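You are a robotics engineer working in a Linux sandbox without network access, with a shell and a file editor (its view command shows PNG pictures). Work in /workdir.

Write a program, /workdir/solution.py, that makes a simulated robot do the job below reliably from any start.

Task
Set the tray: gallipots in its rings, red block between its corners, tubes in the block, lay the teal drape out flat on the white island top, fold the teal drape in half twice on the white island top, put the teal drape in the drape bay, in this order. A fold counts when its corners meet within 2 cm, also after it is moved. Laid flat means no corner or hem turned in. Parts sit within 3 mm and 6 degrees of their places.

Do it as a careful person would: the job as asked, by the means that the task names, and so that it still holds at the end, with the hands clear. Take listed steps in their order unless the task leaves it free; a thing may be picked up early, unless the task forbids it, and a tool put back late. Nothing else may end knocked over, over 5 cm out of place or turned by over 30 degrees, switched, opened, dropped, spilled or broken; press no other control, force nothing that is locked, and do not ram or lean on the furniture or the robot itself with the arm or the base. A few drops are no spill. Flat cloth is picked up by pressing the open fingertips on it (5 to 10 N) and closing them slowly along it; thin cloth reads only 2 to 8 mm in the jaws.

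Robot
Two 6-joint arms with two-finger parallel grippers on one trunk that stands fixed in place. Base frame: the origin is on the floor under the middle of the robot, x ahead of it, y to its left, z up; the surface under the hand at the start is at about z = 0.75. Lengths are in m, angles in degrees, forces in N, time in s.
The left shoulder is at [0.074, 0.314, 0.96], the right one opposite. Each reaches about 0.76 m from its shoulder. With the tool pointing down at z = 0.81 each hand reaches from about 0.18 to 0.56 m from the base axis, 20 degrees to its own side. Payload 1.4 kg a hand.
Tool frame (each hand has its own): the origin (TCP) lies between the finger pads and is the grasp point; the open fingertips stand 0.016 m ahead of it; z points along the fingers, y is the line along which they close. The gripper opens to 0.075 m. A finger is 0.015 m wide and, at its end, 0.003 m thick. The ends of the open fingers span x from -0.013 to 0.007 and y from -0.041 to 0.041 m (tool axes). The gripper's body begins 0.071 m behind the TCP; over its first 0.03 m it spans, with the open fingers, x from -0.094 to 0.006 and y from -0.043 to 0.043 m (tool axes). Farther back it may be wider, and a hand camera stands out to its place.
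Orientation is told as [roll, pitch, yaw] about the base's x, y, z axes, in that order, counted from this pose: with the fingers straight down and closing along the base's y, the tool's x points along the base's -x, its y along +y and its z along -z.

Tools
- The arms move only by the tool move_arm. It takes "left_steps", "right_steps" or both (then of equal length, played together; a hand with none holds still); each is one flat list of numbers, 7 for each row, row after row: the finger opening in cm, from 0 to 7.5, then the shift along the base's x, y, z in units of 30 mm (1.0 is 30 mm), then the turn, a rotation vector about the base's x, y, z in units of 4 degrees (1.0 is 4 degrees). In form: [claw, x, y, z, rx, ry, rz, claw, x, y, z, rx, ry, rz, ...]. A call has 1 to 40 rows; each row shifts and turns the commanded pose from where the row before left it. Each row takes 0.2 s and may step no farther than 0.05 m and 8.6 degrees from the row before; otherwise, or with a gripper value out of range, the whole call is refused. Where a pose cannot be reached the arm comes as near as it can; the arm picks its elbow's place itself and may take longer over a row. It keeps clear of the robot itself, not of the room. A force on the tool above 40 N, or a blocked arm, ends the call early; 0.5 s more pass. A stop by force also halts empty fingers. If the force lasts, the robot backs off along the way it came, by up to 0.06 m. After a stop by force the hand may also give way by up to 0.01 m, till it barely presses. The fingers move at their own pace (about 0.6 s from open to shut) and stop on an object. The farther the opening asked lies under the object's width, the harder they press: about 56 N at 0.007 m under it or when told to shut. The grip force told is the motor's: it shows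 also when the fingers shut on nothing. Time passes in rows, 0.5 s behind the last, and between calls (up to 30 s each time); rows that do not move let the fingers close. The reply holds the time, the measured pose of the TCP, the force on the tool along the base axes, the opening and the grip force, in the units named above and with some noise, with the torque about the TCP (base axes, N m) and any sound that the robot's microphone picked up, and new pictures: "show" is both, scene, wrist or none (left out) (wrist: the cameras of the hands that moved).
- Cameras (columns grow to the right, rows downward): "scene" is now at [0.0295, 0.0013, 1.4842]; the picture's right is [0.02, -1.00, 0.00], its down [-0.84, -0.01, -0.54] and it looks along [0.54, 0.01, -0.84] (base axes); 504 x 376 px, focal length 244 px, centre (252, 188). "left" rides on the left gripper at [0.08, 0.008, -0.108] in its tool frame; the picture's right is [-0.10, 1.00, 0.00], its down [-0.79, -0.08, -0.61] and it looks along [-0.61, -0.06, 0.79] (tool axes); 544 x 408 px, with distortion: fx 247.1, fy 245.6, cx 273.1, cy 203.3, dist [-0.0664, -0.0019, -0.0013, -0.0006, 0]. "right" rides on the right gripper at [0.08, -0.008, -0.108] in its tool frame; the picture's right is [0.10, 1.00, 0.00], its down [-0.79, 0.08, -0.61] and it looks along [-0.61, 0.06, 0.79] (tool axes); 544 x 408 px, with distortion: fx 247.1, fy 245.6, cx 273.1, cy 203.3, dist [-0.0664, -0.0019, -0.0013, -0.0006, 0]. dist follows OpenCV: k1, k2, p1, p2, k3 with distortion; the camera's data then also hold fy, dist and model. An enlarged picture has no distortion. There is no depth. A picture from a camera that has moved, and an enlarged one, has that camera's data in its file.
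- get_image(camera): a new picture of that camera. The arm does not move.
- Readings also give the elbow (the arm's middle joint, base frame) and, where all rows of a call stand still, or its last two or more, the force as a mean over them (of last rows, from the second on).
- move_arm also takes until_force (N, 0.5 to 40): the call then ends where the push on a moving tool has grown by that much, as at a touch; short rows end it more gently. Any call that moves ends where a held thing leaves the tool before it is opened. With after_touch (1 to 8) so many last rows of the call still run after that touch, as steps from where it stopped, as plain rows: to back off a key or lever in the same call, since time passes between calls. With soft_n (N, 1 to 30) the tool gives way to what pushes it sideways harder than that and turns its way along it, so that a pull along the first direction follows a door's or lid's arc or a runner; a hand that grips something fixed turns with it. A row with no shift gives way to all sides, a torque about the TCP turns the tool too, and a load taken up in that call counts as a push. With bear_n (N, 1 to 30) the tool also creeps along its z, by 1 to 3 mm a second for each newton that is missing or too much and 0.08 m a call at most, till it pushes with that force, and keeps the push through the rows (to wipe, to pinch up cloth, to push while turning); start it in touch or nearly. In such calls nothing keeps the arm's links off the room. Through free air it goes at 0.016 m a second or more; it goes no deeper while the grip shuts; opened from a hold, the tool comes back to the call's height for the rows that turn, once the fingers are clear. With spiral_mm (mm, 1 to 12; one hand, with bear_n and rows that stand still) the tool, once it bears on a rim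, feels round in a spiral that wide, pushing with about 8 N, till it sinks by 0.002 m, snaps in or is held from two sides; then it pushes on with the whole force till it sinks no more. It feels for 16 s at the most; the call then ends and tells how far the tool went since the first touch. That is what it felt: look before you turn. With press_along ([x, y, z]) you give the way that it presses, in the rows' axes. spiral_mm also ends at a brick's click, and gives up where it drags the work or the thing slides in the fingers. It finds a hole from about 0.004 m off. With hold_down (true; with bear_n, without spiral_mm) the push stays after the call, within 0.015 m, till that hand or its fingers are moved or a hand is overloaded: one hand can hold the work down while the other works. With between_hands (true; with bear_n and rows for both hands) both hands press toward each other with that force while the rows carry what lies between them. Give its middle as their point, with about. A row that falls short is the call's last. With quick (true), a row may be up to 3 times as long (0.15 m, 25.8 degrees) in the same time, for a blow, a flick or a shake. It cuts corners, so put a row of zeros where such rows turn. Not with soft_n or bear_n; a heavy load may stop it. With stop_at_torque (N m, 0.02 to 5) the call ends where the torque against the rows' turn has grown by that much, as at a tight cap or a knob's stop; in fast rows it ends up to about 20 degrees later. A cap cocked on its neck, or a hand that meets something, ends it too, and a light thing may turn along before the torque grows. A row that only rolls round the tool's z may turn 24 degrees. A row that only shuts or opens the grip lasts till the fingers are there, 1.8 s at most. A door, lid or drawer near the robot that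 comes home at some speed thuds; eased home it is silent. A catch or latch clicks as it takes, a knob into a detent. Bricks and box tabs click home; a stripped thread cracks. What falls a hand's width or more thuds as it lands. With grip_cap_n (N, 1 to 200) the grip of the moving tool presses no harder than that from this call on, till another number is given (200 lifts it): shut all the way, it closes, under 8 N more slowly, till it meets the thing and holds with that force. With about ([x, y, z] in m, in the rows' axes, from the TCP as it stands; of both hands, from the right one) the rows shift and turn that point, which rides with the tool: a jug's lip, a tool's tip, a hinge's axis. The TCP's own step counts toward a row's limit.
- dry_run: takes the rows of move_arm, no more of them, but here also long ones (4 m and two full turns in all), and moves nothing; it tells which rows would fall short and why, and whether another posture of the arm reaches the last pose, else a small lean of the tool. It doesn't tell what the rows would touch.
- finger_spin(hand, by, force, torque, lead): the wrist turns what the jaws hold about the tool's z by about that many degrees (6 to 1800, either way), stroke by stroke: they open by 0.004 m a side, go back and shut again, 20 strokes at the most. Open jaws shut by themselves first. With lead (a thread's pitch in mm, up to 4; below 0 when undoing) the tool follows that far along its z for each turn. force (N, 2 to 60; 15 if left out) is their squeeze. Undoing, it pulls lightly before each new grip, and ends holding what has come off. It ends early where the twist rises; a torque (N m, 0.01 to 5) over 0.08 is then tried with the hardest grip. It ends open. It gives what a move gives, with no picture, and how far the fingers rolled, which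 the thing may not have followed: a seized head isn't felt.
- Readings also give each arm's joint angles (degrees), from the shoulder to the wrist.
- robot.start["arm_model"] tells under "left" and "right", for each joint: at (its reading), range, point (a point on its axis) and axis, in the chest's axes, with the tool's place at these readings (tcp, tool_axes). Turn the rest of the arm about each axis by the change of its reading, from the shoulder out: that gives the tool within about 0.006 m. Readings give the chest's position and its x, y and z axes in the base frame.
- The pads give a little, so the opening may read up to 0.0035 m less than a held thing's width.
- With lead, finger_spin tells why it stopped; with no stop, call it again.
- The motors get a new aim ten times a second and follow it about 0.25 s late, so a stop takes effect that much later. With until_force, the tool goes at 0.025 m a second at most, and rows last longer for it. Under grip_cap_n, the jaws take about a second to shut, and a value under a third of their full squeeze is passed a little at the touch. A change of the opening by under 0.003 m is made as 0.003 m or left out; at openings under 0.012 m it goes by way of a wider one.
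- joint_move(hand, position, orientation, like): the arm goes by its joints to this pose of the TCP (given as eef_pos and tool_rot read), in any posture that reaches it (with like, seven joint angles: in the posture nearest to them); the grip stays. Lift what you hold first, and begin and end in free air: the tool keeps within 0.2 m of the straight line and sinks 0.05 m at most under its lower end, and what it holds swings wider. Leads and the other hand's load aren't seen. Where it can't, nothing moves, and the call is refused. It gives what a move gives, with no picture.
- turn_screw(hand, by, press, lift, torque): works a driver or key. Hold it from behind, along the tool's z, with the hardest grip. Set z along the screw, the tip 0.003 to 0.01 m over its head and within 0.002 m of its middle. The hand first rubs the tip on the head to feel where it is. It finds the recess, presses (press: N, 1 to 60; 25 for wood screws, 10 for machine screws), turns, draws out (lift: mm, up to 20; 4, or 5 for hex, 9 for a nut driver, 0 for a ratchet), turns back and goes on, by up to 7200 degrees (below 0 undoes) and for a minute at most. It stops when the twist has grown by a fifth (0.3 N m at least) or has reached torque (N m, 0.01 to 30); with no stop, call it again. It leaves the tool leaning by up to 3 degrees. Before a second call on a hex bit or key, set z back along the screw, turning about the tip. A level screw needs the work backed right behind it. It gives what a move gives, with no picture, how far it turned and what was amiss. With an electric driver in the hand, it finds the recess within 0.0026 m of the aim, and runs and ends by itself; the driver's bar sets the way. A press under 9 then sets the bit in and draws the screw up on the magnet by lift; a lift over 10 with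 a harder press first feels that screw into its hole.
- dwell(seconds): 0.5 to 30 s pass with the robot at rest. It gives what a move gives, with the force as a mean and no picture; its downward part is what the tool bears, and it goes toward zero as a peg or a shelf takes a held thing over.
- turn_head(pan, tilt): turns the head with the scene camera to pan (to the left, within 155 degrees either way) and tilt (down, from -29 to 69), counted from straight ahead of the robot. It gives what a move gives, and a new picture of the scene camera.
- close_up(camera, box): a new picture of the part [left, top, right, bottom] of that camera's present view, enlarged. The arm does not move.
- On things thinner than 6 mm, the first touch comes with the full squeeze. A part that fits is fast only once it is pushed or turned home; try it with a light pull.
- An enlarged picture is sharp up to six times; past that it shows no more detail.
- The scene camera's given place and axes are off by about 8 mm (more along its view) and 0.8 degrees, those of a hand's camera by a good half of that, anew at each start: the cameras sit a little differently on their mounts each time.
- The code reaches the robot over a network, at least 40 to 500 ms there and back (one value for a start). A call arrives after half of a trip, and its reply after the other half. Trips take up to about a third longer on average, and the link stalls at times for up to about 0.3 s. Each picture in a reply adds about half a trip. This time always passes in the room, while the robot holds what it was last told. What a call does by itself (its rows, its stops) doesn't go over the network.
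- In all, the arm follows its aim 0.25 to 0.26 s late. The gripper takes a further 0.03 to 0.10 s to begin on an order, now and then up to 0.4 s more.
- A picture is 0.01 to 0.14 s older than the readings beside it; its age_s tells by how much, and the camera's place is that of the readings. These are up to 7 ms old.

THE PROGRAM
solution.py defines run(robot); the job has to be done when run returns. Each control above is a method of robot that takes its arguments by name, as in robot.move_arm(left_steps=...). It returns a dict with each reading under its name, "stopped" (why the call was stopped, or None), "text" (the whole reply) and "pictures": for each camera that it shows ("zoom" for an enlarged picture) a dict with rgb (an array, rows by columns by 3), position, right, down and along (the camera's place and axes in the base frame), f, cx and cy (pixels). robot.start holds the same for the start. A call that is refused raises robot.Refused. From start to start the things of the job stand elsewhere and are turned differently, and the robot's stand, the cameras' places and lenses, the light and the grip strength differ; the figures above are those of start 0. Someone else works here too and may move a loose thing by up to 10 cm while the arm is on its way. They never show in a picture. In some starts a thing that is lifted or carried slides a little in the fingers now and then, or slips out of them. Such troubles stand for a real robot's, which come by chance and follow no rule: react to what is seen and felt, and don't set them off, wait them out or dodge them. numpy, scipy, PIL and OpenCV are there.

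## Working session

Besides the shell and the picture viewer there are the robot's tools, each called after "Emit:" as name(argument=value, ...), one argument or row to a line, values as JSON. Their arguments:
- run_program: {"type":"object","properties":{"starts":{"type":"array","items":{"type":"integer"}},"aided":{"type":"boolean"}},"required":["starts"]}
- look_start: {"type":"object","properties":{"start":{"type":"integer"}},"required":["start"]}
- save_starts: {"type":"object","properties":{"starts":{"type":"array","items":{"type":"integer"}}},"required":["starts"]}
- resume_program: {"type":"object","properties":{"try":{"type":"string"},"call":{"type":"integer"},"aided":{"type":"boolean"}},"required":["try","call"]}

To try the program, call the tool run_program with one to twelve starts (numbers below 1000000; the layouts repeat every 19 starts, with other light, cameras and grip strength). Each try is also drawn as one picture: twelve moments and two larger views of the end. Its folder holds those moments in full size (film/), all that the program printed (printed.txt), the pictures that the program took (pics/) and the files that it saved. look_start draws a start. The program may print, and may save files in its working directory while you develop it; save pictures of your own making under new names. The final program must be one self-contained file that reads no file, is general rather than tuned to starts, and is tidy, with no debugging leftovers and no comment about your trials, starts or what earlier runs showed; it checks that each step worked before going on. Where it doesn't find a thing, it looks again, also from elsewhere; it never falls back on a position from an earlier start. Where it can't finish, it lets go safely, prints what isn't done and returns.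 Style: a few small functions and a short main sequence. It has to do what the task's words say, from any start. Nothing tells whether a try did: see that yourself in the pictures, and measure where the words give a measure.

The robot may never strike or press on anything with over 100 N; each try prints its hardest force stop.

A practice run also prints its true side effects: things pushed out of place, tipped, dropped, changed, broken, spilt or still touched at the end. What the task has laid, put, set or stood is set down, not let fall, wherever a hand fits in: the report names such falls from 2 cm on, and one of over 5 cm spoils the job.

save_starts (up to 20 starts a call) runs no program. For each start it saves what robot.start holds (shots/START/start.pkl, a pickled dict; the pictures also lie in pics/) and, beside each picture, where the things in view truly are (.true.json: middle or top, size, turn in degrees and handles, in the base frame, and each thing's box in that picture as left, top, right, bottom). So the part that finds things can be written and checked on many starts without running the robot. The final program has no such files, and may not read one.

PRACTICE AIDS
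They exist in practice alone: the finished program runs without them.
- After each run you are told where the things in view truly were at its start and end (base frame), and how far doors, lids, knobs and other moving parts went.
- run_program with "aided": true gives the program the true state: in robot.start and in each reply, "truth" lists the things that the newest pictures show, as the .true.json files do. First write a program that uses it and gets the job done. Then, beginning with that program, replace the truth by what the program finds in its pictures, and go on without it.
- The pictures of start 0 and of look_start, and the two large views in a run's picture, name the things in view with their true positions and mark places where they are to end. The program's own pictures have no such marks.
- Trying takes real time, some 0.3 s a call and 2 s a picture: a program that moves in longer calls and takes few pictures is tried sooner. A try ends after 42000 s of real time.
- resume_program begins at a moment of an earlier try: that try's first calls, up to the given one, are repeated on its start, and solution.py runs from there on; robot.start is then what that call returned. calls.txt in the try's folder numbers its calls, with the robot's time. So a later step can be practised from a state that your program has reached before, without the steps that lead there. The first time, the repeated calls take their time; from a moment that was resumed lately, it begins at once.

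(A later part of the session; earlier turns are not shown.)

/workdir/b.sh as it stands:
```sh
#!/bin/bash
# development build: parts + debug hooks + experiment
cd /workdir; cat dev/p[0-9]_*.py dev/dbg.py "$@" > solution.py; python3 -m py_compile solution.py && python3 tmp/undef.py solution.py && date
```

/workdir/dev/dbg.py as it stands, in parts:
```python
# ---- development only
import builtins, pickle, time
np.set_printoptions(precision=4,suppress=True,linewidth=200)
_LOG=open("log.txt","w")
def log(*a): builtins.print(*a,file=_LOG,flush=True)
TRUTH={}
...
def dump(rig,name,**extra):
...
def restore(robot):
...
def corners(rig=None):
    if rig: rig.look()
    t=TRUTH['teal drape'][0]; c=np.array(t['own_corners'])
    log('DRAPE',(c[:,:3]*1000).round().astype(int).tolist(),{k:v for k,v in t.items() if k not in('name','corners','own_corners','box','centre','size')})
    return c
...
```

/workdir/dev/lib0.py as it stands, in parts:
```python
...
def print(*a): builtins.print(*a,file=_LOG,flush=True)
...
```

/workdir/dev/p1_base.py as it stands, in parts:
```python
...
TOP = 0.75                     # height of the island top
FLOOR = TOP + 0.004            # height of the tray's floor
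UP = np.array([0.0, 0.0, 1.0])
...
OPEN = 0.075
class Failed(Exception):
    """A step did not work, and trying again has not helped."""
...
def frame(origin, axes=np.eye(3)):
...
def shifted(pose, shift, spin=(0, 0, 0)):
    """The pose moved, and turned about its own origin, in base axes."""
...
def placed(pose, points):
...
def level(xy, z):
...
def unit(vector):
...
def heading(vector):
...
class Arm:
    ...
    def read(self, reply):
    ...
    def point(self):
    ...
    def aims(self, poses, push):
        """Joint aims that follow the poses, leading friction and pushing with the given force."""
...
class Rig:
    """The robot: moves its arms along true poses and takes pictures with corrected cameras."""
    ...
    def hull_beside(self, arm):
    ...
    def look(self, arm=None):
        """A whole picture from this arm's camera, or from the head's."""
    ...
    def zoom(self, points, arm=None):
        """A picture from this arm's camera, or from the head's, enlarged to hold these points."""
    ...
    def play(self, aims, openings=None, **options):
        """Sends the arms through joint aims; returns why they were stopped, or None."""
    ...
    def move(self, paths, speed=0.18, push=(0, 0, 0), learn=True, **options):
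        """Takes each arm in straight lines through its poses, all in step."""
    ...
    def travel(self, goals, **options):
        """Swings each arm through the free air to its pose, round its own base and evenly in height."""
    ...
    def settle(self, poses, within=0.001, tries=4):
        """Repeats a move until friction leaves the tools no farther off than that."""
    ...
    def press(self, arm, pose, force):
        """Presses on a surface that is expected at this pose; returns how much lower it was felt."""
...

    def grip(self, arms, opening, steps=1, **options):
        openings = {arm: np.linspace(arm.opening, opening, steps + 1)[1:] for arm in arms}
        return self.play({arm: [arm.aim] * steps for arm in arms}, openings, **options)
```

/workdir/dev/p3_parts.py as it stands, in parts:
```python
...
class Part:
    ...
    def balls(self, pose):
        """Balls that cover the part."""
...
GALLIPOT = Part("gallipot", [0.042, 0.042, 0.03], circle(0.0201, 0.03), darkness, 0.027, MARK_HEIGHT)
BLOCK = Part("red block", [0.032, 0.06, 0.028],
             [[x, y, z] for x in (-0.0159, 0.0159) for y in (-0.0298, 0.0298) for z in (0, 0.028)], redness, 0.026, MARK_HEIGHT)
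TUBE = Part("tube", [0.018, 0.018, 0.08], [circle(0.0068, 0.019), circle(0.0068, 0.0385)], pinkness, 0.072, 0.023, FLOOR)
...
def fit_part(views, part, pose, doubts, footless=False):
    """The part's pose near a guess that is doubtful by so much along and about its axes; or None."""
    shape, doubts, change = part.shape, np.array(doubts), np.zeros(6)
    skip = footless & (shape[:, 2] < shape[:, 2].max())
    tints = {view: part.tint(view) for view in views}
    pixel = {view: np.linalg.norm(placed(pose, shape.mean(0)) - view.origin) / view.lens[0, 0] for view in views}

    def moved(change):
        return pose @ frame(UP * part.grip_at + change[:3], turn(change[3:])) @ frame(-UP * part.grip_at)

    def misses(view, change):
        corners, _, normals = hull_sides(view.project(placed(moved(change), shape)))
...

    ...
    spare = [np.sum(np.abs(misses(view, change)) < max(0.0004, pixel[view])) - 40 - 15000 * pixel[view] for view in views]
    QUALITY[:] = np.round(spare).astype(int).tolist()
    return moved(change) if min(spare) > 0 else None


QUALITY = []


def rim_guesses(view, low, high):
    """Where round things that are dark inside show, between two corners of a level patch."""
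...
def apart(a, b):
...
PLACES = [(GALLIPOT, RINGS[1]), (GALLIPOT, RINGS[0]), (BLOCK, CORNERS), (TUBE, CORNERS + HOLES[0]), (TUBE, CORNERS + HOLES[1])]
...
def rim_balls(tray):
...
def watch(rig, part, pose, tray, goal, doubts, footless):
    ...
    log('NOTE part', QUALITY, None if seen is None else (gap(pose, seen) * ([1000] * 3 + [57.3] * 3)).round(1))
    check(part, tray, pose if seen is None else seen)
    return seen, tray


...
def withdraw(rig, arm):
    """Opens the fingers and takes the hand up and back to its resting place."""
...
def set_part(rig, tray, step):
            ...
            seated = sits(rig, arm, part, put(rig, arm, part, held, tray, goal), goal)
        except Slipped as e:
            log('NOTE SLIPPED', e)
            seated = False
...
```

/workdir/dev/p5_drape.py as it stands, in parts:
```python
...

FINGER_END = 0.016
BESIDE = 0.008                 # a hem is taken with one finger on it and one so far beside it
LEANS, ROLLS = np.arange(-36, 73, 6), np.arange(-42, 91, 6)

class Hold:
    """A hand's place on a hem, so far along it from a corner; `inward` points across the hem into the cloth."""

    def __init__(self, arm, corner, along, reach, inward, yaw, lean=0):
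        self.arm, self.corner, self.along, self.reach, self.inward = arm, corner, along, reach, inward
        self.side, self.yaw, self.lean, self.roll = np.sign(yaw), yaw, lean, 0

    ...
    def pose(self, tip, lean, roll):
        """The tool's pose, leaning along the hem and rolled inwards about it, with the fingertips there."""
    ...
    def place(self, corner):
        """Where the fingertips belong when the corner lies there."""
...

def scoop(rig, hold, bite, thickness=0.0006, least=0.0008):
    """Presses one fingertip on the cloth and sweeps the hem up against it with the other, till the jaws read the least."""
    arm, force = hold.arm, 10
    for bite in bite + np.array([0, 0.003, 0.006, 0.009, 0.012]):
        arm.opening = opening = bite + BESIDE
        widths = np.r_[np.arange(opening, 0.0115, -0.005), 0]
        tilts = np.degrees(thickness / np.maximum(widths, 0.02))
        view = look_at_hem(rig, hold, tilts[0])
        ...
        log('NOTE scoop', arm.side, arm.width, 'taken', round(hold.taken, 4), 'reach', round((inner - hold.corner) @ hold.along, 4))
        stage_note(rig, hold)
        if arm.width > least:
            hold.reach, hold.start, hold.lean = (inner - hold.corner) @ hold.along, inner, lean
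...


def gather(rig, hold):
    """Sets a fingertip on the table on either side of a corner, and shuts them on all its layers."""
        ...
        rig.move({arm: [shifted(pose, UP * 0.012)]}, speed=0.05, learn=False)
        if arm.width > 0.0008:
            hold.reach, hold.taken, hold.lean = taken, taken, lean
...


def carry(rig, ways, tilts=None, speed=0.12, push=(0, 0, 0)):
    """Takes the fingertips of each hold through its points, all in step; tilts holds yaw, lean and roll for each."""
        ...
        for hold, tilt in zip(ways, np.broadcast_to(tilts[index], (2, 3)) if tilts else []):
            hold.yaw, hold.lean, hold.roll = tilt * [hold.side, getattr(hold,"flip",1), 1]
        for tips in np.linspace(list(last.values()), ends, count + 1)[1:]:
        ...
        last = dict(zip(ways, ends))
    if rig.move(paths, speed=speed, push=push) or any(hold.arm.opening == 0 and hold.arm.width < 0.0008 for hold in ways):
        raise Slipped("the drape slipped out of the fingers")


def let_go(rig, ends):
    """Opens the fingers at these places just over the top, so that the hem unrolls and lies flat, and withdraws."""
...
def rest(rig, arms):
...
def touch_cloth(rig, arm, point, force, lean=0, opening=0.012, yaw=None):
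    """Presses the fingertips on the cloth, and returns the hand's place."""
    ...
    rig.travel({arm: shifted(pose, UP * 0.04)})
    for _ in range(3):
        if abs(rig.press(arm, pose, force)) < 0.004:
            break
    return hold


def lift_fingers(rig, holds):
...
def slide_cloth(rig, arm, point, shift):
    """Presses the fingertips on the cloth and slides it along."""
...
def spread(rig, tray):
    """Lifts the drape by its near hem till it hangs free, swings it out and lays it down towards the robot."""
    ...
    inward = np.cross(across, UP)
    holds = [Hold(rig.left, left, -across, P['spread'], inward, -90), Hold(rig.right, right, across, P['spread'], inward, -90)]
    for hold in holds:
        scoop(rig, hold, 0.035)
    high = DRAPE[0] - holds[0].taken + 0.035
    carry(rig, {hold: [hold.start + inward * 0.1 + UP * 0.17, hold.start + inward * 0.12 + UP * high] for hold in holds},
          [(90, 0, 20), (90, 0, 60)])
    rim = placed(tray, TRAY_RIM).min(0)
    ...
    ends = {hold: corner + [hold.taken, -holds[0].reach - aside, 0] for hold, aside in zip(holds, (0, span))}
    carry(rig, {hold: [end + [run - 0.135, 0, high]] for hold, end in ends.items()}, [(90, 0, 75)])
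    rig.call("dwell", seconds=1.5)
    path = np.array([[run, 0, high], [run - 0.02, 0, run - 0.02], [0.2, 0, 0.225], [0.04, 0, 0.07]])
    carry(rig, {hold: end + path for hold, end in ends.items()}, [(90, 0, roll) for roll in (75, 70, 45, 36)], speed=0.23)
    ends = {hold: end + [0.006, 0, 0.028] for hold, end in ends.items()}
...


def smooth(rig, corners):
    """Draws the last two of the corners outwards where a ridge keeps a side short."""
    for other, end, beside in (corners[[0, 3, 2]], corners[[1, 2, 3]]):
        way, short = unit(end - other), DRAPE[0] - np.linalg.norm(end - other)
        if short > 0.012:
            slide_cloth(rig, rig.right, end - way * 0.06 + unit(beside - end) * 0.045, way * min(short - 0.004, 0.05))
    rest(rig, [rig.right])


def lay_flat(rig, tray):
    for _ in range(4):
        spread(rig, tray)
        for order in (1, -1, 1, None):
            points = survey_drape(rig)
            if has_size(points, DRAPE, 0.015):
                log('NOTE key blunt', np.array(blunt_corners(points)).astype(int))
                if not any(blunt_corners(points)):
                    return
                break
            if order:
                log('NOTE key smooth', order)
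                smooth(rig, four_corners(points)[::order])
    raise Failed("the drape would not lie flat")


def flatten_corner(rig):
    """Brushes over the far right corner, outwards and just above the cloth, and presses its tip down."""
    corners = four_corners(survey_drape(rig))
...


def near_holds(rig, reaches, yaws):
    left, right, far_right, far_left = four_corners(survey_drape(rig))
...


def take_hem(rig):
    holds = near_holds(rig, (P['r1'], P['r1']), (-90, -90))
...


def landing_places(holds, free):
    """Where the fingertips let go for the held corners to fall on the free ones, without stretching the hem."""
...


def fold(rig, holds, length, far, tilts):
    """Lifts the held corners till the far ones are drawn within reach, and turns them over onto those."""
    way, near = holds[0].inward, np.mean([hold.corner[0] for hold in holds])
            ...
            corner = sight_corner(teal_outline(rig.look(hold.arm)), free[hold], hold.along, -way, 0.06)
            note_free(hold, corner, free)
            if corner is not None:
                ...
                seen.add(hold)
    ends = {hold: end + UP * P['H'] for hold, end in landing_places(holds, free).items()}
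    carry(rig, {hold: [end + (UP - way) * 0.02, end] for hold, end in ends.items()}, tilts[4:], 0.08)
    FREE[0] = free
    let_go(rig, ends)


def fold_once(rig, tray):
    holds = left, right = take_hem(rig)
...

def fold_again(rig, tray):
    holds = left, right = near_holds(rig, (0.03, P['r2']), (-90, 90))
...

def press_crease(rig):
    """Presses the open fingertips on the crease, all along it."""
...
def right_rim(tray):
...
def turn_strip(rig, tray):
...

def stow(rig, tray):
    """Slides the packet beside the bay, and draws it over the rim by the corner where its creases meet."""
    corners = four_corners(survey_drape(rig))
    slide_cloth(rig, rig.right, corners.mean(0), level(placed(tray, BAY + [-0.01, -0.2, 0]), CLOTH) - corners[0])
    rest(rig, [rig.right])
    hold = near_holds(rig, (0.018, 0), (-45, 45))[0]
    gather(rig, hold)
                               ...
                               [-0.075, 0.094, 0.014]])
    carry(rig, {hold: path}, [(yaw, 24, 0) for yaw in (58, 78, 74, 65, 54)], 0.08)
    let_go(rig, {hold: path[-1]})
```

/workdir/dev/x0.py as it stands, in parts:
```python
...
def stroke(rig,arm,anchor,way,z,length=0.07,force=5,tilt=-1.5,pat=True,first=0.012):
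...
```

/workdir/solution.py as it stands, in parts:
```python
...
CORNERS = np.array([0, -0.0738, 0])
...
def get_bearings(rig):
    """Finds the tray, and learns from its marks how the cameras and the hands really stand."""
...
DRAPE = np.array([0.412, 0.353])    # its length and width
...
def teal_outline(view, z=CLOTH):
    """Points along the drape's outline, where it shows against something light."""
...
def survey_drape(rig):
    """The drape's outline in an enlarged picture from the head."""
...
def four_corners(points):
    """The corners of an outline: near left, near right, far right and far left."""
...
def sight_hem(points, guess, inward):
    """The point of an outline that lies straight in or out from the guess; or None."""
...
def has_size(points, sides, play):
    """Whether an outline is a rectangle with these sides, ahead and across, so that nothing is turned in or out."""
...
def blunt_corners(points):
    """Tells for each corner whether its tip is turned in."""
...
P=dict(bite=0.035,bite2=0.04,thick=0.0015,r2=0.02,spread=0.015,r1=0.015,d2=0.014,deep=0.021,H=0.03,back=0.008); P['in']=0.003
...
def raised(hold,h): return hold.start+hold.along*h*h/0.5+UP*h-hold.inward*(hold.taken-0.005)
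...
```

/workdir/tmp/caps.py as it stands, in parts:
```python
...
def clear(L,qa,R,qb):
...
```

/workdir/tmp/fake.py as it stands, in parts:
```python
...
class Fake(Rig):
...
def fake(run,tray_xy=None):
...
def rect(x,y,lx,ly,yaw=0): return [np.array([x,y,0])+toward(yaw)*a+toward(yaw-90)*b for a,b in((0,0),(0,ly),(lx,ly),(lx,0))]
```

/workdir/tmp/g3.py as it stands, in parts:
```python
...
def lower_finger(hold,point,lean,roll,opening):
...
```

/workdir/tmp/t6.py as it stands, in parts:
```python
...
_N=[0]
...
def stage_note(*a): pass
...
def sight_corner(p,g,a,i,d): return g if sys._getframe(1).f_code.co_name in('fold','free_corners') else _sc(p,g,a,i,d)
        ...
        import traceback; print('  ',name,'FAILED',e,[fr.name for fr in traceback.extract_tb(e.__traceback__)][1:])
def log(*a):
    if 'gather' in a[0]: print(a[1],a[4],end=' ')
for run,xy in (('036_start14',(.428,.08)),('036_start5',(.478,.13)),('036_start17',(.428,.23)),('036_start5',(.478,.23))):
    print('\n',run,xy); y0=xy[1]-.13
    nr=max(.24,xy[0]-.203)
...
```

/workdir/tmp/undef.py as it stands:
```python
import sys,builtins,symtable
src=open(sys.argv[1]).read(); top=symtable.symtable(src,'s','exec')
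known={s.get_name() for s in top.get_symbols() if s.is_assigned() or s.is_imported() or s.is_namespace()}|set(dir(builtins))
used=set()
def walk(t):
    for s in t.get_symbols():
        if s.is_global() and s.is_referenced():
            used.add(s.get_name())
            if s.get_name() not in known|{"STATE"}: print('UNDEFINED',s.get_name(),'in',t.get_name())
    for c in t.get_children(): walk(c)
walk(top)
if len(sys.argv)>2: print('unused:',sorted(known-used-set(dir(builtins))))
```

View /workdir/tmp/m.png

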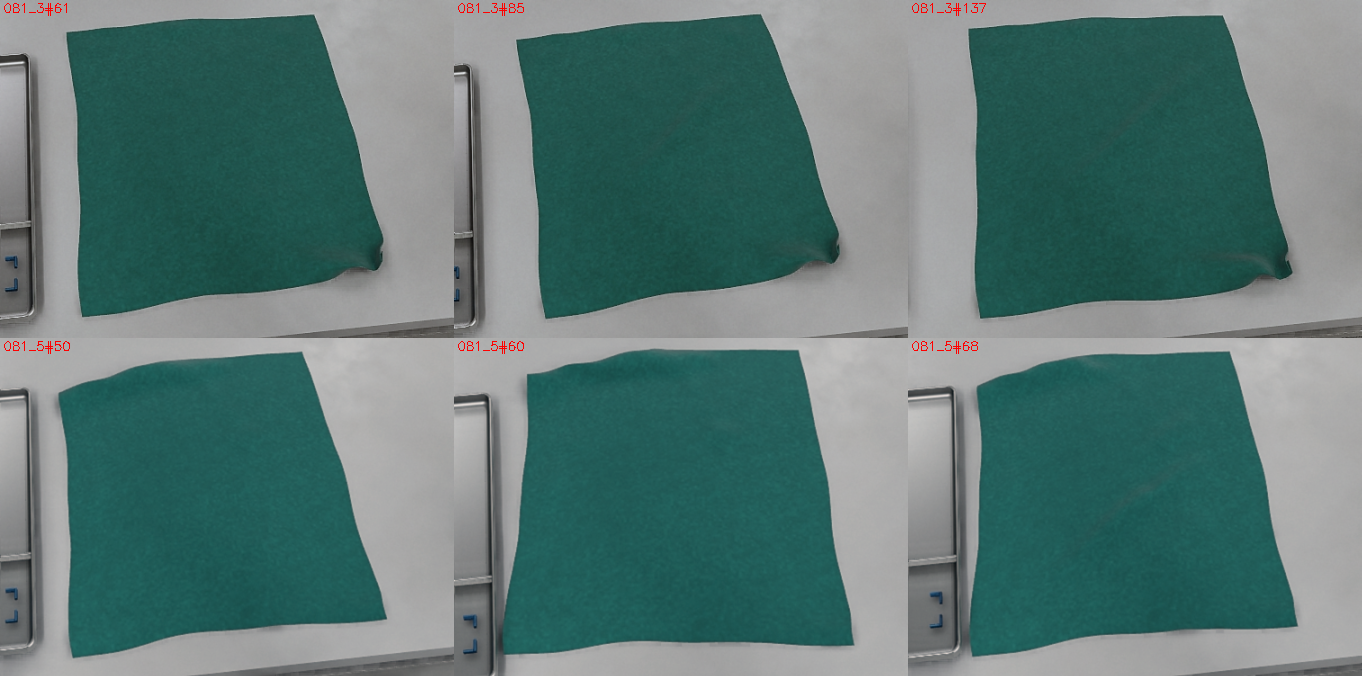

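```bash
cd /workdir && cp dev/p5_drape.py tmp/p5_081b.py && python3 - <<'E'
import re
s=open('dev/p5_drape.py').read()
def rep(a,b,n=1):
    global s
    assert s.count(a)>=1,a
    s=s.replace(a,b)
def cut(name,new=''):
    global s
    m=re.search(rf'^def {name}\(.*?(?=^def |^# ---|\Z)',s,re.S|re.M); s=s[:m.start()]+new+s[m.end():]
rep("self.side, self.yaw, self.lean, self.roll = np.sign(yaw), yaw, lean, 0","self.yaw, self.lean, self.roll = yaw, lean, 0")
rep('tilt * [hold.side, getattr(hold,"flip",1), 1]','tilt')
rep("def __init__(self, arm, corner, along, reach, inward, yaw, lean=0):","def __init__(self, arm, corner, along, reach, inward, yaw=-90, lean=0):")
rep('''def scoop(rig, hold, bite, thickness=0.0006, least=0.0008):
    """Presses one fingertip on the cloth and sweeps the hem up against it with the other, till the jaws read the least."""
    arm, force = hold.arm, 10
    for bite in bite + np.array([0, 0.003, 0.006, 0.009, 0.012]):''','''def scoop(rig, hold):
    """Presses one fingertip on the cloth and sweeps the hem up against it with the other."""
    arm, force = hold.arm, 10
    for bite in (0.035, 0.038, 0.041, 0.044):''')
rep("np.degrees(thickness / ","np.degrees(0.0006 / ")
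rep("        stage_note(rig, hold)\n","")
rep("arm.width > least","arm.width > EMPTY")
rep("arm.width > 0.0008","arm.width > EMPTY")
rep("hold.arm.width < 0.0008","hold.arm.width < EMPTY")
rep("FINGER_END = 0.016\n","FINGER_END = 0.016\nEMPTY = 0.0008                 # shut jaws that read less hold no cloth\n")
rep("def carry(",'''def lower_finger(hold, corner, along, inward, up, opening=OPEN):
    """The pose of the rolled hand that has its lower fingertip so far along, inwards and up from a corner."""
    across = hold.inward * np.cos(np.radians(hold.roll)) + UP * np.sin(np.radians(hold.roll))
    tip = level(corner, TOP + up) + hold.along * along + hold.inward * inward
    return hold.pose(tip + across * (opening / 2 + 0.003), hold.lean, hold.roll)


def trace_hem(rig, hold):
    """Slips a finger under the hem that the other hand holds up, runs it along to the corner and shuts the jaws."""
    arm, widths = hold.arm, np.r_[np.arange(0.065, 0.012, -0.01), 0]
    way = [(0.01, -0.02, 0.05), (0.01, -0.02, 0.008), (0.09, -0.02, 0.006), (0.09, 0.038, 0.004), (0.02, 0.028, 0.003)]
    shut = [(0.02, 0.028, 0.008 - width / 15, width) for width in widths]

    def strain(tilt):
        hold.lean, hold.roll = tilt
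        poses = [lower_finger(hold, corner, *step) for step in way + shut[-1:]]
        return max(arm.strain(pose, rig.hull_beside(arm)) for pose in poses) + 0.1 * abs(hold.lean) - hold.roll
    for _ in range(3):
        points, arm.opening, hold.yaw = survey_drape(rig), OPEN, -90
        corner = points[(points @ (hold.along + hold.inward)).argmin()]
        hold.lean, hold.roll = min(((lean, roll) for lean in (-24, -18, -12, 0, 12, 18, 24) for roll in (54, 48, 42)), key=strain)
        log('PEEK', _N[0]); log('NOTE trace', arm.side, hold.lean, hold.roll, round(min(999, strain((hold.lean, hold.roll)) + 54)))
        rig.travel({arm: lower_finger(hold, corner, *way[0])})
        rig.feel_top(arm, lower_finger(hold, corner, 0.01, -0.02, 0), 4)
        seen = sight_corner(teal_outline(rig.look(arm)), corner, hold.along, hold.inward, 0.05)
        log('NOTE trace corner', None if seen is None else mm(seen - corner), 'swing', mm(corner - hold.corner))
        corner = corner if seen is None else seen
        rig.move({arm: [lower_finger(hold, corner, *step) for step in way[1:]]}, speed=0.06)
        if rig.play({arm: arm.aims([lower_finger(hold, corner, *step) for step in shut], np.zeros(3))}, {arm: widths}):
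            rig.grip([arm], 0)
        log('NOTE key traced', arm.side[0], arm.width); peek(rig, arm); pairs(rig, 'key t')
        if arm.width > EMPTY:
            hold.reach, hold.taken, hold.start = 0.023, 0.014, level(hold.tip, TOP)
            return
        carry(rig, {hold: [hold.tip - hold.inward * 0.04, hold.tip - hold.inward * 0.04 + UP * 0.06]})
        rest(rig, [arm])
    raise Failed("the drape's corner could not be taken between the fingers")


def carry(''')
cut('let_go','''def let_go(rig, ends, opening=0.06, stroke=()):
    """Opens the fingers at these places just over the top, so that the hem unrolls, and withdraws by way of a stroke."""
    rig.settle({hold.arm: shifted(hold.arm.pose, end - hold.tip) for hold, end in ends.items()}, 0.0015, 2)
    log(note_release(rig, ends))
    arms = [hold.arm for hold in ends]
    rig.grip(arms, opening, round(opening / 0.02))
    way = np.array([*stroke, (0.03, 0.09)] if stroke else [(0, 0.06), (0, 0.11)])
    carry(rig, {hold: level(hold.tip, TOP) + way @ [hold.inward, UP] for hold in ends}, speed=0.06 if stroke else 0.12)
    rest(rig, arms)


''')
rep('''    for _ in range(3):
        if abs(rig.press(arm, pose, force)) < 0.004:
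            break
''','''    rig.feel_top(arm, pose, force)
''')
rep("[Hold(rig.left, left, -across, P['spread'], inward, -90), Hold(rig.right, right, across, P['spread'], inward, -90)]","[Hold(rig.left, left, -across, 0.015, inward), Hold(rig.right, right, across, 0.015, inward)]")
rep("scoop(rig, hold, 0.035)","scoop(rig, hold)")
rep("[(90, 0, 20), (90, 0, 60)]","[(-90, 0, 20), (-90, 0, 60)]"); rep("[(90, 0, 75)]","[(-90, 0, 75)]"); rep("[(90, 0, roll) for roll in (75","[(-90, 0, roll) for roll in (75")
cut('flatten_corner'); cut('take_hem')
cut('smooth','''def smooth(rig, corners):
    """Draws the last two of the corners outwards where a ridge keeps a side short."""
    for other, end, beside in (corners[[0, 3, 2]], corners[[1, 2, 3]]):
        way, short = unit(end - other), DRAPE[0] - np.linalg.norm(end - other)
        if short > 0.012:
            slide_cloth(rig, rig.right, end - way * 0.06 + unit(beside - end) * 0.045, way * min(short - 0.004, 0.05))
    rest(rig, [rig.right])


''')
cut('lay_flat','''def lay_flat(rig, tray):
    for _ in range(4):
        spread(rig, tray)
        for order in (1, -1, None):
            points = survey_drape(rig)
            log('PEEK', _N[0]); corners()
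            if has_size(points, DRAPE, 0.015):
                log('NOTE key blunt', np.array(blunt_corners(points)).astype(int))
                if not any(blunt_corners(points)):
                    return
                break
            if order:
                log('NOTE key smooth', order)
                smooth(rig, four_corners(points)[::order])
    raise Failed("the drape would not lie flat")


''')
cut('near_holds','''def near_holds(rig, reach, yaw=-90):
    left, right, far_right, far_left = four_corners(survey_drape(rig))
    way = unit(far_left + far_right - left - right)
    across = np.cross(way, UP)
    return [Hold(*place, reach, way, yaw) for place in zip(rig.arms, (left, right), (across, -across))]


''')
cut('landing_places','''def landing_places(free, leads):
    """Where the fingertips let go for the held corners to fall on the free ones."""
    return {hold: level(corner, TOP) + hold.along * (hold.reach + slack) - hold.inward * (hold.taken + lead)
            for (hold, corner), (slack, lead) in zip(free.items(), leads)}


''')
rep("def fold(rig, holds, length, far, tilts):\n    \"\"\"Lifts the held corners till the far ones are drawn within reach, and turns them over onto those.\"\"\"",
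    "def fold(rig, holds, length, far, tilts, leads, height):\n    \"\"\"Lifts the held corners till the far ones are drawn within reach, and turns them over; returns where to let go.\"\"\"")
rep("landing_places(holds, free)","landing_places(free, leads)")
rep("UP * P['H']","UP * height")
rep("    FREE[0] = free\n    let_go(rig, ends)\n","    log(FREE.__setitem__(0, free))\n    return ends\n")
cut('fold_once','''def check_size(rig, sides, fault):
    if not has_size(survey_drape(rig), sides, V('play', 0.025)):
        raise Failed(fault)


def fold_once(rig, tray):
    holds = near_holds(rig, 0.015)
    for hold in holds[::-1]:
        scoop(rig, hold)
    tilts = [(-90, 0, roll) for roll in (0, 0, 0, 0, -18, -30)]
    let_go(rig, fold(rig, holds, DRAPE[0], max(0.46, tray[0, 3] + 0.145), tilts, [(0.003, 0.008), (0.005, 0.006)], 0.03))
    check_size(rig, DRAPE / [2, 1], "the corners of the first fold do not meet")


''')
cut('fold_again')
cut('press_crease')
rep("def stow(",'''def raised(hold, height):
    """Where a hand holds its corner up so that the hem slopes down to the other corner."""
    return hold.start + hold.along * height ** 2 / V('give', 0.3) + (UP + hold.inward * V('lift_in', 0.1)) * height


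def take_end(rig):
    """Takes both corners at the near end of the strip by their faces: each hand holds the end up for the other."""
    holds = left, right = near_holds(rig, 0.014, -45)
    gather(rig, left)
    carry(rig, {left: [raised(left, V('lift', 0.08))]}, [(-90, 42, 0)], 0.08)
    trace_hem(rig, right)
    carry(rig, {left: [raised(left, 0.05), raised(left, 0.015)], right: [raised(right, 0.04), raised(right, V('lift', 0.08) - 0.005)]},
          [[(-90, 30, 18), (-90, -30, 18)], [(-90, 24, 12), (-90, -48, -6)]], 0.08)
    let_go(rig, {left: left.tip}, OPEN)
    trace_hem(rig, left)
    for hold in holds:
        hold.start = hold.place(hold.corner)
    return holds


def fold_again(rig, tray):
    turn_strip(rig, tray)
    log(stage(rig, tray, 'turned'))
    fold_strip(rig, tray)


def fold_strip(rig, tray):
    corners = four_corners(survey_drape(rig))
    slide_cloth(rig, rig.right, corners.mean(0), [0.385 - corners[1, 0], min(right_rim(tray) - 0.1, -0.065) - corners[0, 1], 0])
    rest(rig, [rig.right])
    tilts = [[(-90, 24, roll), (-90, -24, roll)] for roll in (24, 0, 0, 0, -24, -36)]
    ends = fold(rig, take_end(rig), DRAPE[1], 0.46, tilts, [(0.004, 0.014), (0.001, 0.016)], 0.018)
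    let_go(rig, ends, 0.04, [(0.02, 0.014), (0.05, 0.011), (0.06, 0.03)])
    check_size(rig, DRAPE[::-1] / 2, "the corners of the second fold do not meet")


def press_crease(rig):
    """Presses the open fingertips on the crease, all along it."""
    points = survey_drape(rig)
    left, right = four_corners(points)[:2]
    along, last = unit(right - left), apart(left, right) - OPEN - 0.016
    for start in (0, 0.025, 0.05, last):
        spot = left + along * (start + OPEN / 2 + 0.008)
        edge = sight_hem(points, spot, np.cross(UP, along))
        spot = (spot if edge is None else edge) + np.cross(UP, along) * 0.008
        lift_fingers(rig, [touch_cloth(rig, rig.right, spot, 8, opening=OPEN, yaw=heading(along) + 90)])
    rest(rig, [rig.right])


def stow(''')
rep('''its creases meet."""
''','''its creases meet."""
    press_crease(rig)
''')
rep("near_holds(rig, (0.018, 0), (-45, 45))[0]","near_holds(rig, 0.018, -45)[0]")
rep("(58, 78, 74, 65, 54)","(-58, -78, -74, -65, -54)")
open('dev/p5_drape.py','w').write(s)

s=open('dev/p1_base.py').read()
rep("    def grip(self, arms","""    def feel_top(self, arm, pose, force):
        \"\"\"Presses till the surface is felt where it is expected.\"\"\"
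        for _ in range(3):
            if abs(self.press(arm, pose, force)) < 0.004:
                return

    def grip(self, arms""")
open('dev/p1_base.py','w').write(s)

s=open('dev/p3_parts.py').read()
rep("    QUALITY[:] = np.round(spare).astype(int).tolist()\n","    log(quality(spare))\n")
rep("QUALITY = []\n\n\n","")
rep("    check(part, tray, pose if seen is None else seen)\n","    log(check(part, tray, pose if seen is None else seen))\n")
rep("        except Slipped as e:\n            log('NOTE SLIPPED', e)","        except Slipped:\n            log('NOTE key SLIPPED', sys.exc_info()[1])")
s+='''

def set_tray(rig, tray):
    for step in range(len(PLACES)):
        set_part(rig, tray, step)
        log(stage(rig, tray, f'part{step}'))
    for arm in rig.arms:
        arm.obstacles = np.vstack([rim_balls(tray), *(part.balls(tray @ frame(place)) for part, place in PLACES)]) + [0, 0, 0, 0.003]
    rig.grip([rig.left], OPEN, grip_cap_n=200)
'''
open('dev/p3_parts.py','w').write(s)

s=open('dev/dbg.py').read()
rep("import builtins, pickle, time","import builtins, pickle, time, sys")
rep("def log(*a): builtins.print(*a,file=_LOG,flush=True)","def log(*a):\n    if a[0] is not None: builtins.print(*a,file=_LOG,flush=True)\nQUALITY=[]\ndef quality(spare): QUALITY[:] = np.round(spare).astype(int).tolist()")
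rep("    if rig: rig.look()\n    t=TRUTH","    if not TRUTH: return np.zeros((4,3))\n    if rig: rig.look()\n    t=TRUTH")
open('dev/dbg.py','w').write(s)
E
cat > dev/p6_main.py <<'E'


# ---------------------------------------------------------------- the job

def give_up(rig):
    """Sets down whatever the hands hold, and takes them clear."""
    holding = [arm for arm in rig.arms if arm.opening == 0 and arm.width > EMPTY]
    steps = [lambda: rig.move({arm: [shifted(arm.pose, UP * min(0, TOP + 0.03 - arm.point[2]))] for arm in holding}, speed=0.06),
             lambda: rig.grip(holding, OPEN)] * bool(holding)
    for step in steps + [lambda: withdraw(rig, rig.right), lambda: withdraw(rig, rig.left)]:
        try:
            step()
        except (Failed, rig.robot.Refused):
            for arm in rig.arms:
                arm.aim = arm.angles


JOB = [("set the tray", set_tray), ("lay the drape out flat", lay_flat), ("fold the drape in half", fold_once),
       ("fold it in half again", fold_again), ("put the drape in its bay", stow)]


def run(robot):
    rig, to_do = Rig(robot), list(JOB)
    try:
        tray = get_bearings(rig)
        while to_do:
            to_do[0][1](rig, tray)
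            log(stage(rig, tray, to_do[0][1].__name__))
            del to_do[0]
    except (Failed, robot.Refused) as trouble:
        log(failed())
        give_up(rig)
        print(f"Stopped because {trouble}. Not done: {', '.join(name for name, _ in to_do)}.")
E
cat > dev/d0.py <<'E'
FREE=[None]; P={}
def V(name,default): return P.get(name,default)
NAMES={GALLIPOT:'steel gallipot',BLOCK:'red tube block',TUBE:'flushing tube'}
def check(part,tray,pose):
    if not TRUTH: return
    O=level(np.array(TRUTH['transfer tray'][0]['centre'])+[-0.1277,-0.0012,0],FLOOR); c=placed(np.linalg.inv(tray)@pose,UP*part.size[2]/2)
    if part is TUBE: O=np.array(TRUTH['red tube block'][0]['centre'])-UP*0.014-CORNERS
    t=min(TRUTH[NAMES[part]],key=lambda t:np.linalg.norm(t['centre']-O-c))
    log('NOTE    true-est',((t['centre']-O-c)*1000).round(1),'tilt',t['tilt'])
def failed():
    import traceback; e=sys.exc_info()[1]; log('NOTE FAILED',repr(e),[(fr.name,fr.lineno) for fr in traceback.extract_tb(e.__traceback__)])
def guarded(f):
    def run(robot):
        try: f(robot)
        except Exception: failed()
    return run
def mm(v): return (np.asarray(v)*1000).round().astype(int).tolist()
FOUR=((0,3),(1,3),(2,3)); TWO=((0,3),(1,2))
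def pairs(rig,name,ps=TWO):
    if not TRUTH: return
    c=corners(rig); log('NOTE',name,[mm(c[a]-c[b]) for a,b in ps],'max',int(1000*max(np.linalg.norm(c[a]-c[b]) for a,b in (ps if len(ps)==2 else [(i,j) for i in range(4) for j in range(i)]))))
def note_free(hold,corner,free):
    if not TRUTH: return
    c=np.array(TRUTH['teal drape'][0]['own_corners']); true=c[np.linalg.norm(c-free[hold],axis=1).argmin()]
    log('NOTE free',hold.arm.side,None if corner is None else (mm((corner-free[hold])[:2]),mm((corner-true)[:2])))
def note_release(rig,ends):
    if TRUTH: corners(rig)
    f=FREE[0]; FREE[0]=None
    log('NOTE release',[(mm(h.tip-(f[h] if f else 0)),'took',mm([h.taken,h.reach]),'z',h.arm.pose[:3,2].round(2).tolist(),'y',h.arm.pose[:3,1].round(2).tolist()) for h in ends])
def peek(rig,arm):
    if TRUTH: log('PEEKW',rig.zoom(placed(arm.pose,[[0,0.06,0.05],[0,-0.06,0.05],[0,0,-0.03]]),arm).n)
def stage(rig,tray,name):
    ps=dict(lay_flat=((0,1),(3,2)),fold_once=TWO,turned=TWO,fold_again=FOUR,fold_strip=FOUR,stow=FOUR).get(name)
    if ps:
        if name=='stow': survey_drape(rig)
        if name!='turned' and name!='lay_flat': log('PEEK',_N[0])
        pairs(rig if name=='turned' else None,name,ps)
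    dump(rig,name,tray=tray)
def set_tubes(rig,tray):
    for arm in rig.arms: arm.obstacles = np.vstack([rim_balls(tray), *(part.balls(tray @ frame(place)) for part, place in PLACES)]) + [0, 0, 0, 0.003]
def resumed(robot):
    rig,st=restore(robot); return rig,st['tray'],st['name']
def chain(rig,tray,*steps):
    for f in steps: f(rig,tray); stage(rig,tray,f.__name__)
LAYOUTS={0: [0.434, -0.245], 1: [0.413, -0.225], 2: [0.353, -0.274], 3: [0.429, -0.178], 4: [0.443, -0.259], 5: [0.461, -0.187], 6: [0.432, -0.176], 7: [0.428, -0.198], 8: [0.418, -0.247], 9: [0.462, -0.344], 10: [0.485, -0.261], 11: [0.469, -0.171], 12: [0.436, -0.18], 13: [0.36, -0.146], 14: [0.379, -0.332], 15: [0.414, -0.339], 16: [0.407, -0.274], 17: [0.376, -0.252], 18: [0.411, -0.253]}
def layout(robot):
    c=np.array([t for t in robot.start['truth'] if t['name']=='teal drape'][0]['centre'][:2])
    return min(LAYOUTS,key=lambda k:np.linalg.norm(c-LAYOUTS[k]))
main=run; run=guarded(main)
E
cat > dev/e40.py <<'E'
JOB[0]=('x',set_tubes); P['play']=0.04
@guarded
def run(robot):
    if layout(robot)%2: P.update(lift=0.07,give=0.45,lift_in=-0.07)
    log('NOTE key V',P); main(robot)
E
cat > f.sh <<'E'
#!/bin/bash
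# final build: parts without the development hooks
cd /workdir; python3 - <<'PY'
import re,glob
s=''.join(open(f).read() for f in sorted(glob.glob('dev/p[0-9]_*.py')))
s=re.sub(r'^ *log\(.*\n','',s,flags=re.M)
s=re.sub(r"\bV\('\w+', ([^()]*|\([^()]*\))\)",r'\1',s)
s=re.sub(r'\n{4,}','\n\n\n',s)
open('solution.py','w').write(s)
PY
python3 -m py_compile solution.py && python3 tmp/undef.py solution.py x; wc solution.py
E
chmod +x f.sh; ./f.sh; ./b.sh dev/d0.py dev/e40.py; cat tmp/t6.py; sed -n '/^def turn_right/,/^def raised/p' dev/p5_drape.py | head -3
```

```text
UNDEFINED note_free in fold
unused: ['run']
 1665  9991 80095 solution.py
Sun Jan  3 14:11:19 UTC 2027
exec(open('/workdir/tmp/fake.py').read())
Fake.call=lambda s,*a,**k: None
Fake.zoom=lambda s,*a,**k: V()
def corners(rig=None): pass
exec([l for l in open('/workdir/dev/d0.py') if l.startswith('P=')][0]); FOUR=0; FREE=[0]
def pairs(*a): pass
_N=[0]
def note_release(rig,ends): print('release',[h.arm.pose[:3,2].round(2) for h in ends],end='')
def note_free(*a): pass
def stage_note(*a): pass
import os; P.update(eval(os.environ.get("PP","{}")))
_sc=sight_corner
def sight_corner(p,g,a,i,d): return g if sys._getframe(1).f_code.co_name in('fold','free_corners') else _sc(p,g,a,i,d)
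def attempt(name,f,*a):
    t=time.time()
    try: f(*a); print('  ',name,'ok %.1fs'%(time.time()-t))
    except Failed as e:
        import traceback; print('  ',name,'FAILED',e,[fr.name for fr in traceback.extract_tb(e.__traceback__)][1:])
def log(*a):
    if 'gather' in a[0]: print(a[1],a[4],end=' ')
for run,xy in (('036_start14',(.428,.08)),('036_start5',(.478,.13)),('036_start17',(.428,.23)),('036_start5',(.478,.23))):
    print('\n',run,xy); y0=xy[1]-.13
    nr=max(.24,xy[0]-.203)
    for name,f,c in (('spread',spread,rect(.3,y0-.09,.21,.353)),('fold1',fold_once,rect(max(.262,xy[0]-.202),y0-.037,.41,.353)),('press',lambda r,t:(flatten_corner(r),press_crease(r)),rect(nr,y0-.037,.2,.353)),('turn',turn_strip,rect(nr,y0-.037,.205,.353)),('fold2',fold_again,rect(.313,y0-.063,.353,.205)),
        ('press2',lambda r,t:press_crease(r),rect(nr,y0-.063,.17,.205)),('stow',stow,rect(xy[0]+.045,y0-.07,.177,.205))):
        if sys.argv[1:] and name not in sys.argv[1:]: continue
        rig,tray=fake(run,xy); CL[0]=c; attempt(name,f,rig,tray)
def turn_right(rig, places, spots):
    """Slides the folded drape through these places, turning it by a quarter under a fingertip of each hand."""
    corners = four_corners(survey_drape(rig))
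```

```bash
cd /workdir && sed -i 's/^            note_free(hold, corner, free)/            log(note_free(hold, corner, free))/' dev/p5_drape.py && cat tmp/fake.py && cat tmp/t7.py
```

```text
# kinematics-only harness: exec() it, then rig,tray=fake('036_start14'); CL[0]= corner list
exec(open('/workdir/tmp/dev.py').read())
import time
def log(*a):
    if VERB[0]: print(*a)
VERB=[False]; CL=[None]; STAT={}
def probe(*a): pass
def dump(*a,**k): pass
class V:
    def refresh(s): pass
def outline_of(c): return np.vstack([np.linspace(a,b,200) for a,b in zip(c,np.roll(c,-1,0))])
def teal_outline(view,z=CLOTH): return outline_of(np.array([level(p,CLOTH) for p in CL[0]]))
def survey_drape(rig): return teal_outline(None)
class Fake(Rig):
    def look(s,arm=None): return V()
    def play(s,aims,openings=None,**o):
        c=s.clearance(aims); fn=sys._getframe(1); names=[]
        while fn: names.append(fn.f_code.co_name); fn=fn.f_back
        names='<'.join(n for n in names[:5] if n not in('move','<module>'))
        if c<0.03: print('   clearance %.3f'%c,names)
        for a,L in aims.items():
            pushing=np.abs(L[-1]-a.goal).max()>0.015 if hasattr(a,'goal') else False
            for q in L:
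                h=a.hull(q)[:len(HAND_BALLS)]; st=(np.abs(h[:,:3])-h[:,3:]-[.17,.44,.852]).max(1).min()
                t=a.hull(q+a.offsets); ob=ball_gap(t,a.obstacles)
                if st<0 or (ob<-0.002 and not pushing): print('   %s stand %.3f obstacle %.3f'%(a.side,st,ob),names); break
            j3=np.degrees(min(q[2] for q in L))
            if j3<38: print('   %s J3 %.0f'%(a.side,j3),names)
            a.aim=L[-1]; a.angles=a.goal.copy(); a.told=a.forward(a.angles)[0]
            if openings: a.opening=openings[a][-1]
            a.width=max(a.opening,0.002)
def fake(run,tray_xy=None):
    st=pickle.load(open(f'/workdir/runs/{run}/cal.pkl','rb'))
    rig=Fake.__new__(Fake); rig.left,rig.right=rig.arms=[mkarm(d) for d in st['arms']]
    tray=st['tray'] if tray_xy is None else tray_frame([tray_xy[0]-0.128,tray_xy[1],0])
    rim=np.vstack([np.linspace(a,b,16) for a,b in zip(TRAY_RIM,np.roll(TRAY_RIM,1,0))])
    for a in rig.arms: a.obstacles=np.vstack([np.c_[placed(tray,rim)-UP*0.008,np.full(64,0.014)],[[*placed(tray,CORNERS+[0,s,z]),0.016] for s in(-0.015,0.015) for z in (0.072,0.05)]])
    return rig,tray
def rect(x,y,lx,ly,yaw=0): return [np.array([x,y,0])+toward(yaw)*a+toward(yaw-90)*b for a,b in((0,0),(0,ly),(lx,ly),(lx,0))]
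src=open('/workdir/tmp/t6.py').read(); head,tail=src.split("for run,xy in")
exec(head)
def guarded(f): return f
def corners(rig=None): return np.zeros((4,3))
def mm(v): return 0
V.n=0
exec(open('/workdir/dev/'+sys.argv[1]).read()); sys.argv=sys.argv[1:]
def log(*a):
    if 'lean' in a[0]: print(*a,end=' ')
exec("for run,xy in"+tail.replace('rect(max(.262,xy[0]-.202),y0-.037','rect(.349,min(y0-.037,-.065)').replace('rect(.313,y0-.063','rect(.385,min(y0-.1,-.065)+.001'))
```

```bash
cd /workdir && sed -i 's/^class V:/class FV:/; s/return V()/return FV()/' tmp/fake.py && cat > tmp/t6.py <<'E'
exec(open('/workdir/tmp/fake.py').read())
Fake.call=lambda s,*a,**k: None
Fake.zoom=lambda s,*a,**k: FV()
import os; P=eval(os.environ.get("PP","{}")); FREE=[0]; _N=[0]
def V(n,d): return P.get(n,d)
corners=pairs=note_release=note_free=peek=stage=mm=check_size=lambda *a: None
_sc=sight_corner
def sight_corner(p,g,a,i,d): return g if sys._getframe(1).f_code.co_name in('fold','free_corners') else _sc(p,g,a,i,d)
def attempt(name,f,*a):
    t=time.time()
    try: f(*a); print('  ',name,'ok %.1fs'%(time.time()-t))
    except Failed as e:
        import traceback; print('  ',name,'FAILED',e,[fr.name for fr in traceback.extract_tb(e.__traceback__)][1:])
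def log(*a):
    if a[0] and 'gather' in a[0]: print(a[1],a[4],end=' ')
    if a[0]=='NOTE trace': print(*a[1:],end=' ')
for run,xy in (('036_start14',(.428,.08)),('036_start5',(.478,.13)),('036_start17',(.428,.23)),('036_start5',(.478,.23))):
    print('\n',run,xy); y0=xy[1]-.13
    nr=max(.24,xy[0]-.203)
    for name,f,c in (('spread',spread,rect(.3,y0-.09,.21,.353)),('fold1',fold_once,rect(max(.262,xy[0]-.202),y0-.037,.41,.353)),('turn',turn_strip,rect(nr,y0-.037,.205,.353)),('fold2',fold_strip,rect(.385,min(y0-.1,-.065)+.001,.353,.205)),
        ('press2',lambda r,t:press_crease(r),rect(.28,y0-.1,.17,.205)),('stow',stow,rect(xy[0]+.045,y0-.07,.177,.205))):
        if sys.argv[1:] and name not in sys.argv[1:]: continue
        rig,tray=fake(run,xy); CL[0]=c; attempt(name,f,rig,tray)
E
python3 tmp/t6.py 2>&1 | cut -c1-140 | uniq | head -70
```

```text
 036_start14 (0.428, 0.08)
   left J3 38 scoop<spread<attempt
   left J3 38 carry<spread<attempt
   spread ok 3.5s
   fold1 ok 3.2s
   turn ok 1.1s
l 36 right -18 54 2 left 24 48 9    fold2 ok 6.9s
   press2 ok 0.4s
l 36    stow ok 2.1s

 036_start5 (0.478, 0.13)
   spread ok 1.6s
   fold1 ok 2.2s
   turn ok 0.8s
l 36    left stand 0.148 obstacle -0.007 carry<take_end<fold_strip<attempt
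right -18 54 2 left 12 54 1    fold2 ok 4.8s
   press2 ok 0.3s
l 36    stow ok 2.4s

 036_start17 (0.428, 0.23)
   spread ok 0.9s
   fold1 ok 1.3s
   turn ok 0.6s
l 42 right -18 54 2 left 12 54 1    fold2 ok 4.2s
   press2 ok 0.4s
l 36    stow ok 1.1s

 036_start5 (0.478, 0.23)
   spread ok 0.8s
   fold1 ok 1.2s
   turn ok 0.7s
l 42 right -18 54 2 left 12 54 1    fold2 ok 5.0s
   press2 ok 0.5s
l 36    stow ok 2.5s
```

```bash
cd /workdir && python3 - <<'E'
s=open('dev/p5_drape.py').read()
a="{left: [raised(left, V('lift', 0.08))]}, [(-90, 42, 0)]"; assert a in s
s=s.replace(a,"{left: [raised(left, 0.035), raised(left, V('lift', 0.08))]}, [(-55, 42, 0), (-90, 42, 0)]")
open('dev/p5_drape.py','w').write(s)
E
python3 tmp/t6.py fold2 2>&1 | cut -c1-140 | uniq | grep -c obstacle; ./b.sh dev/d0.py dev/e40.py
```

```text
1
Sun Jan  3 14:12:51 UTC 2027
```

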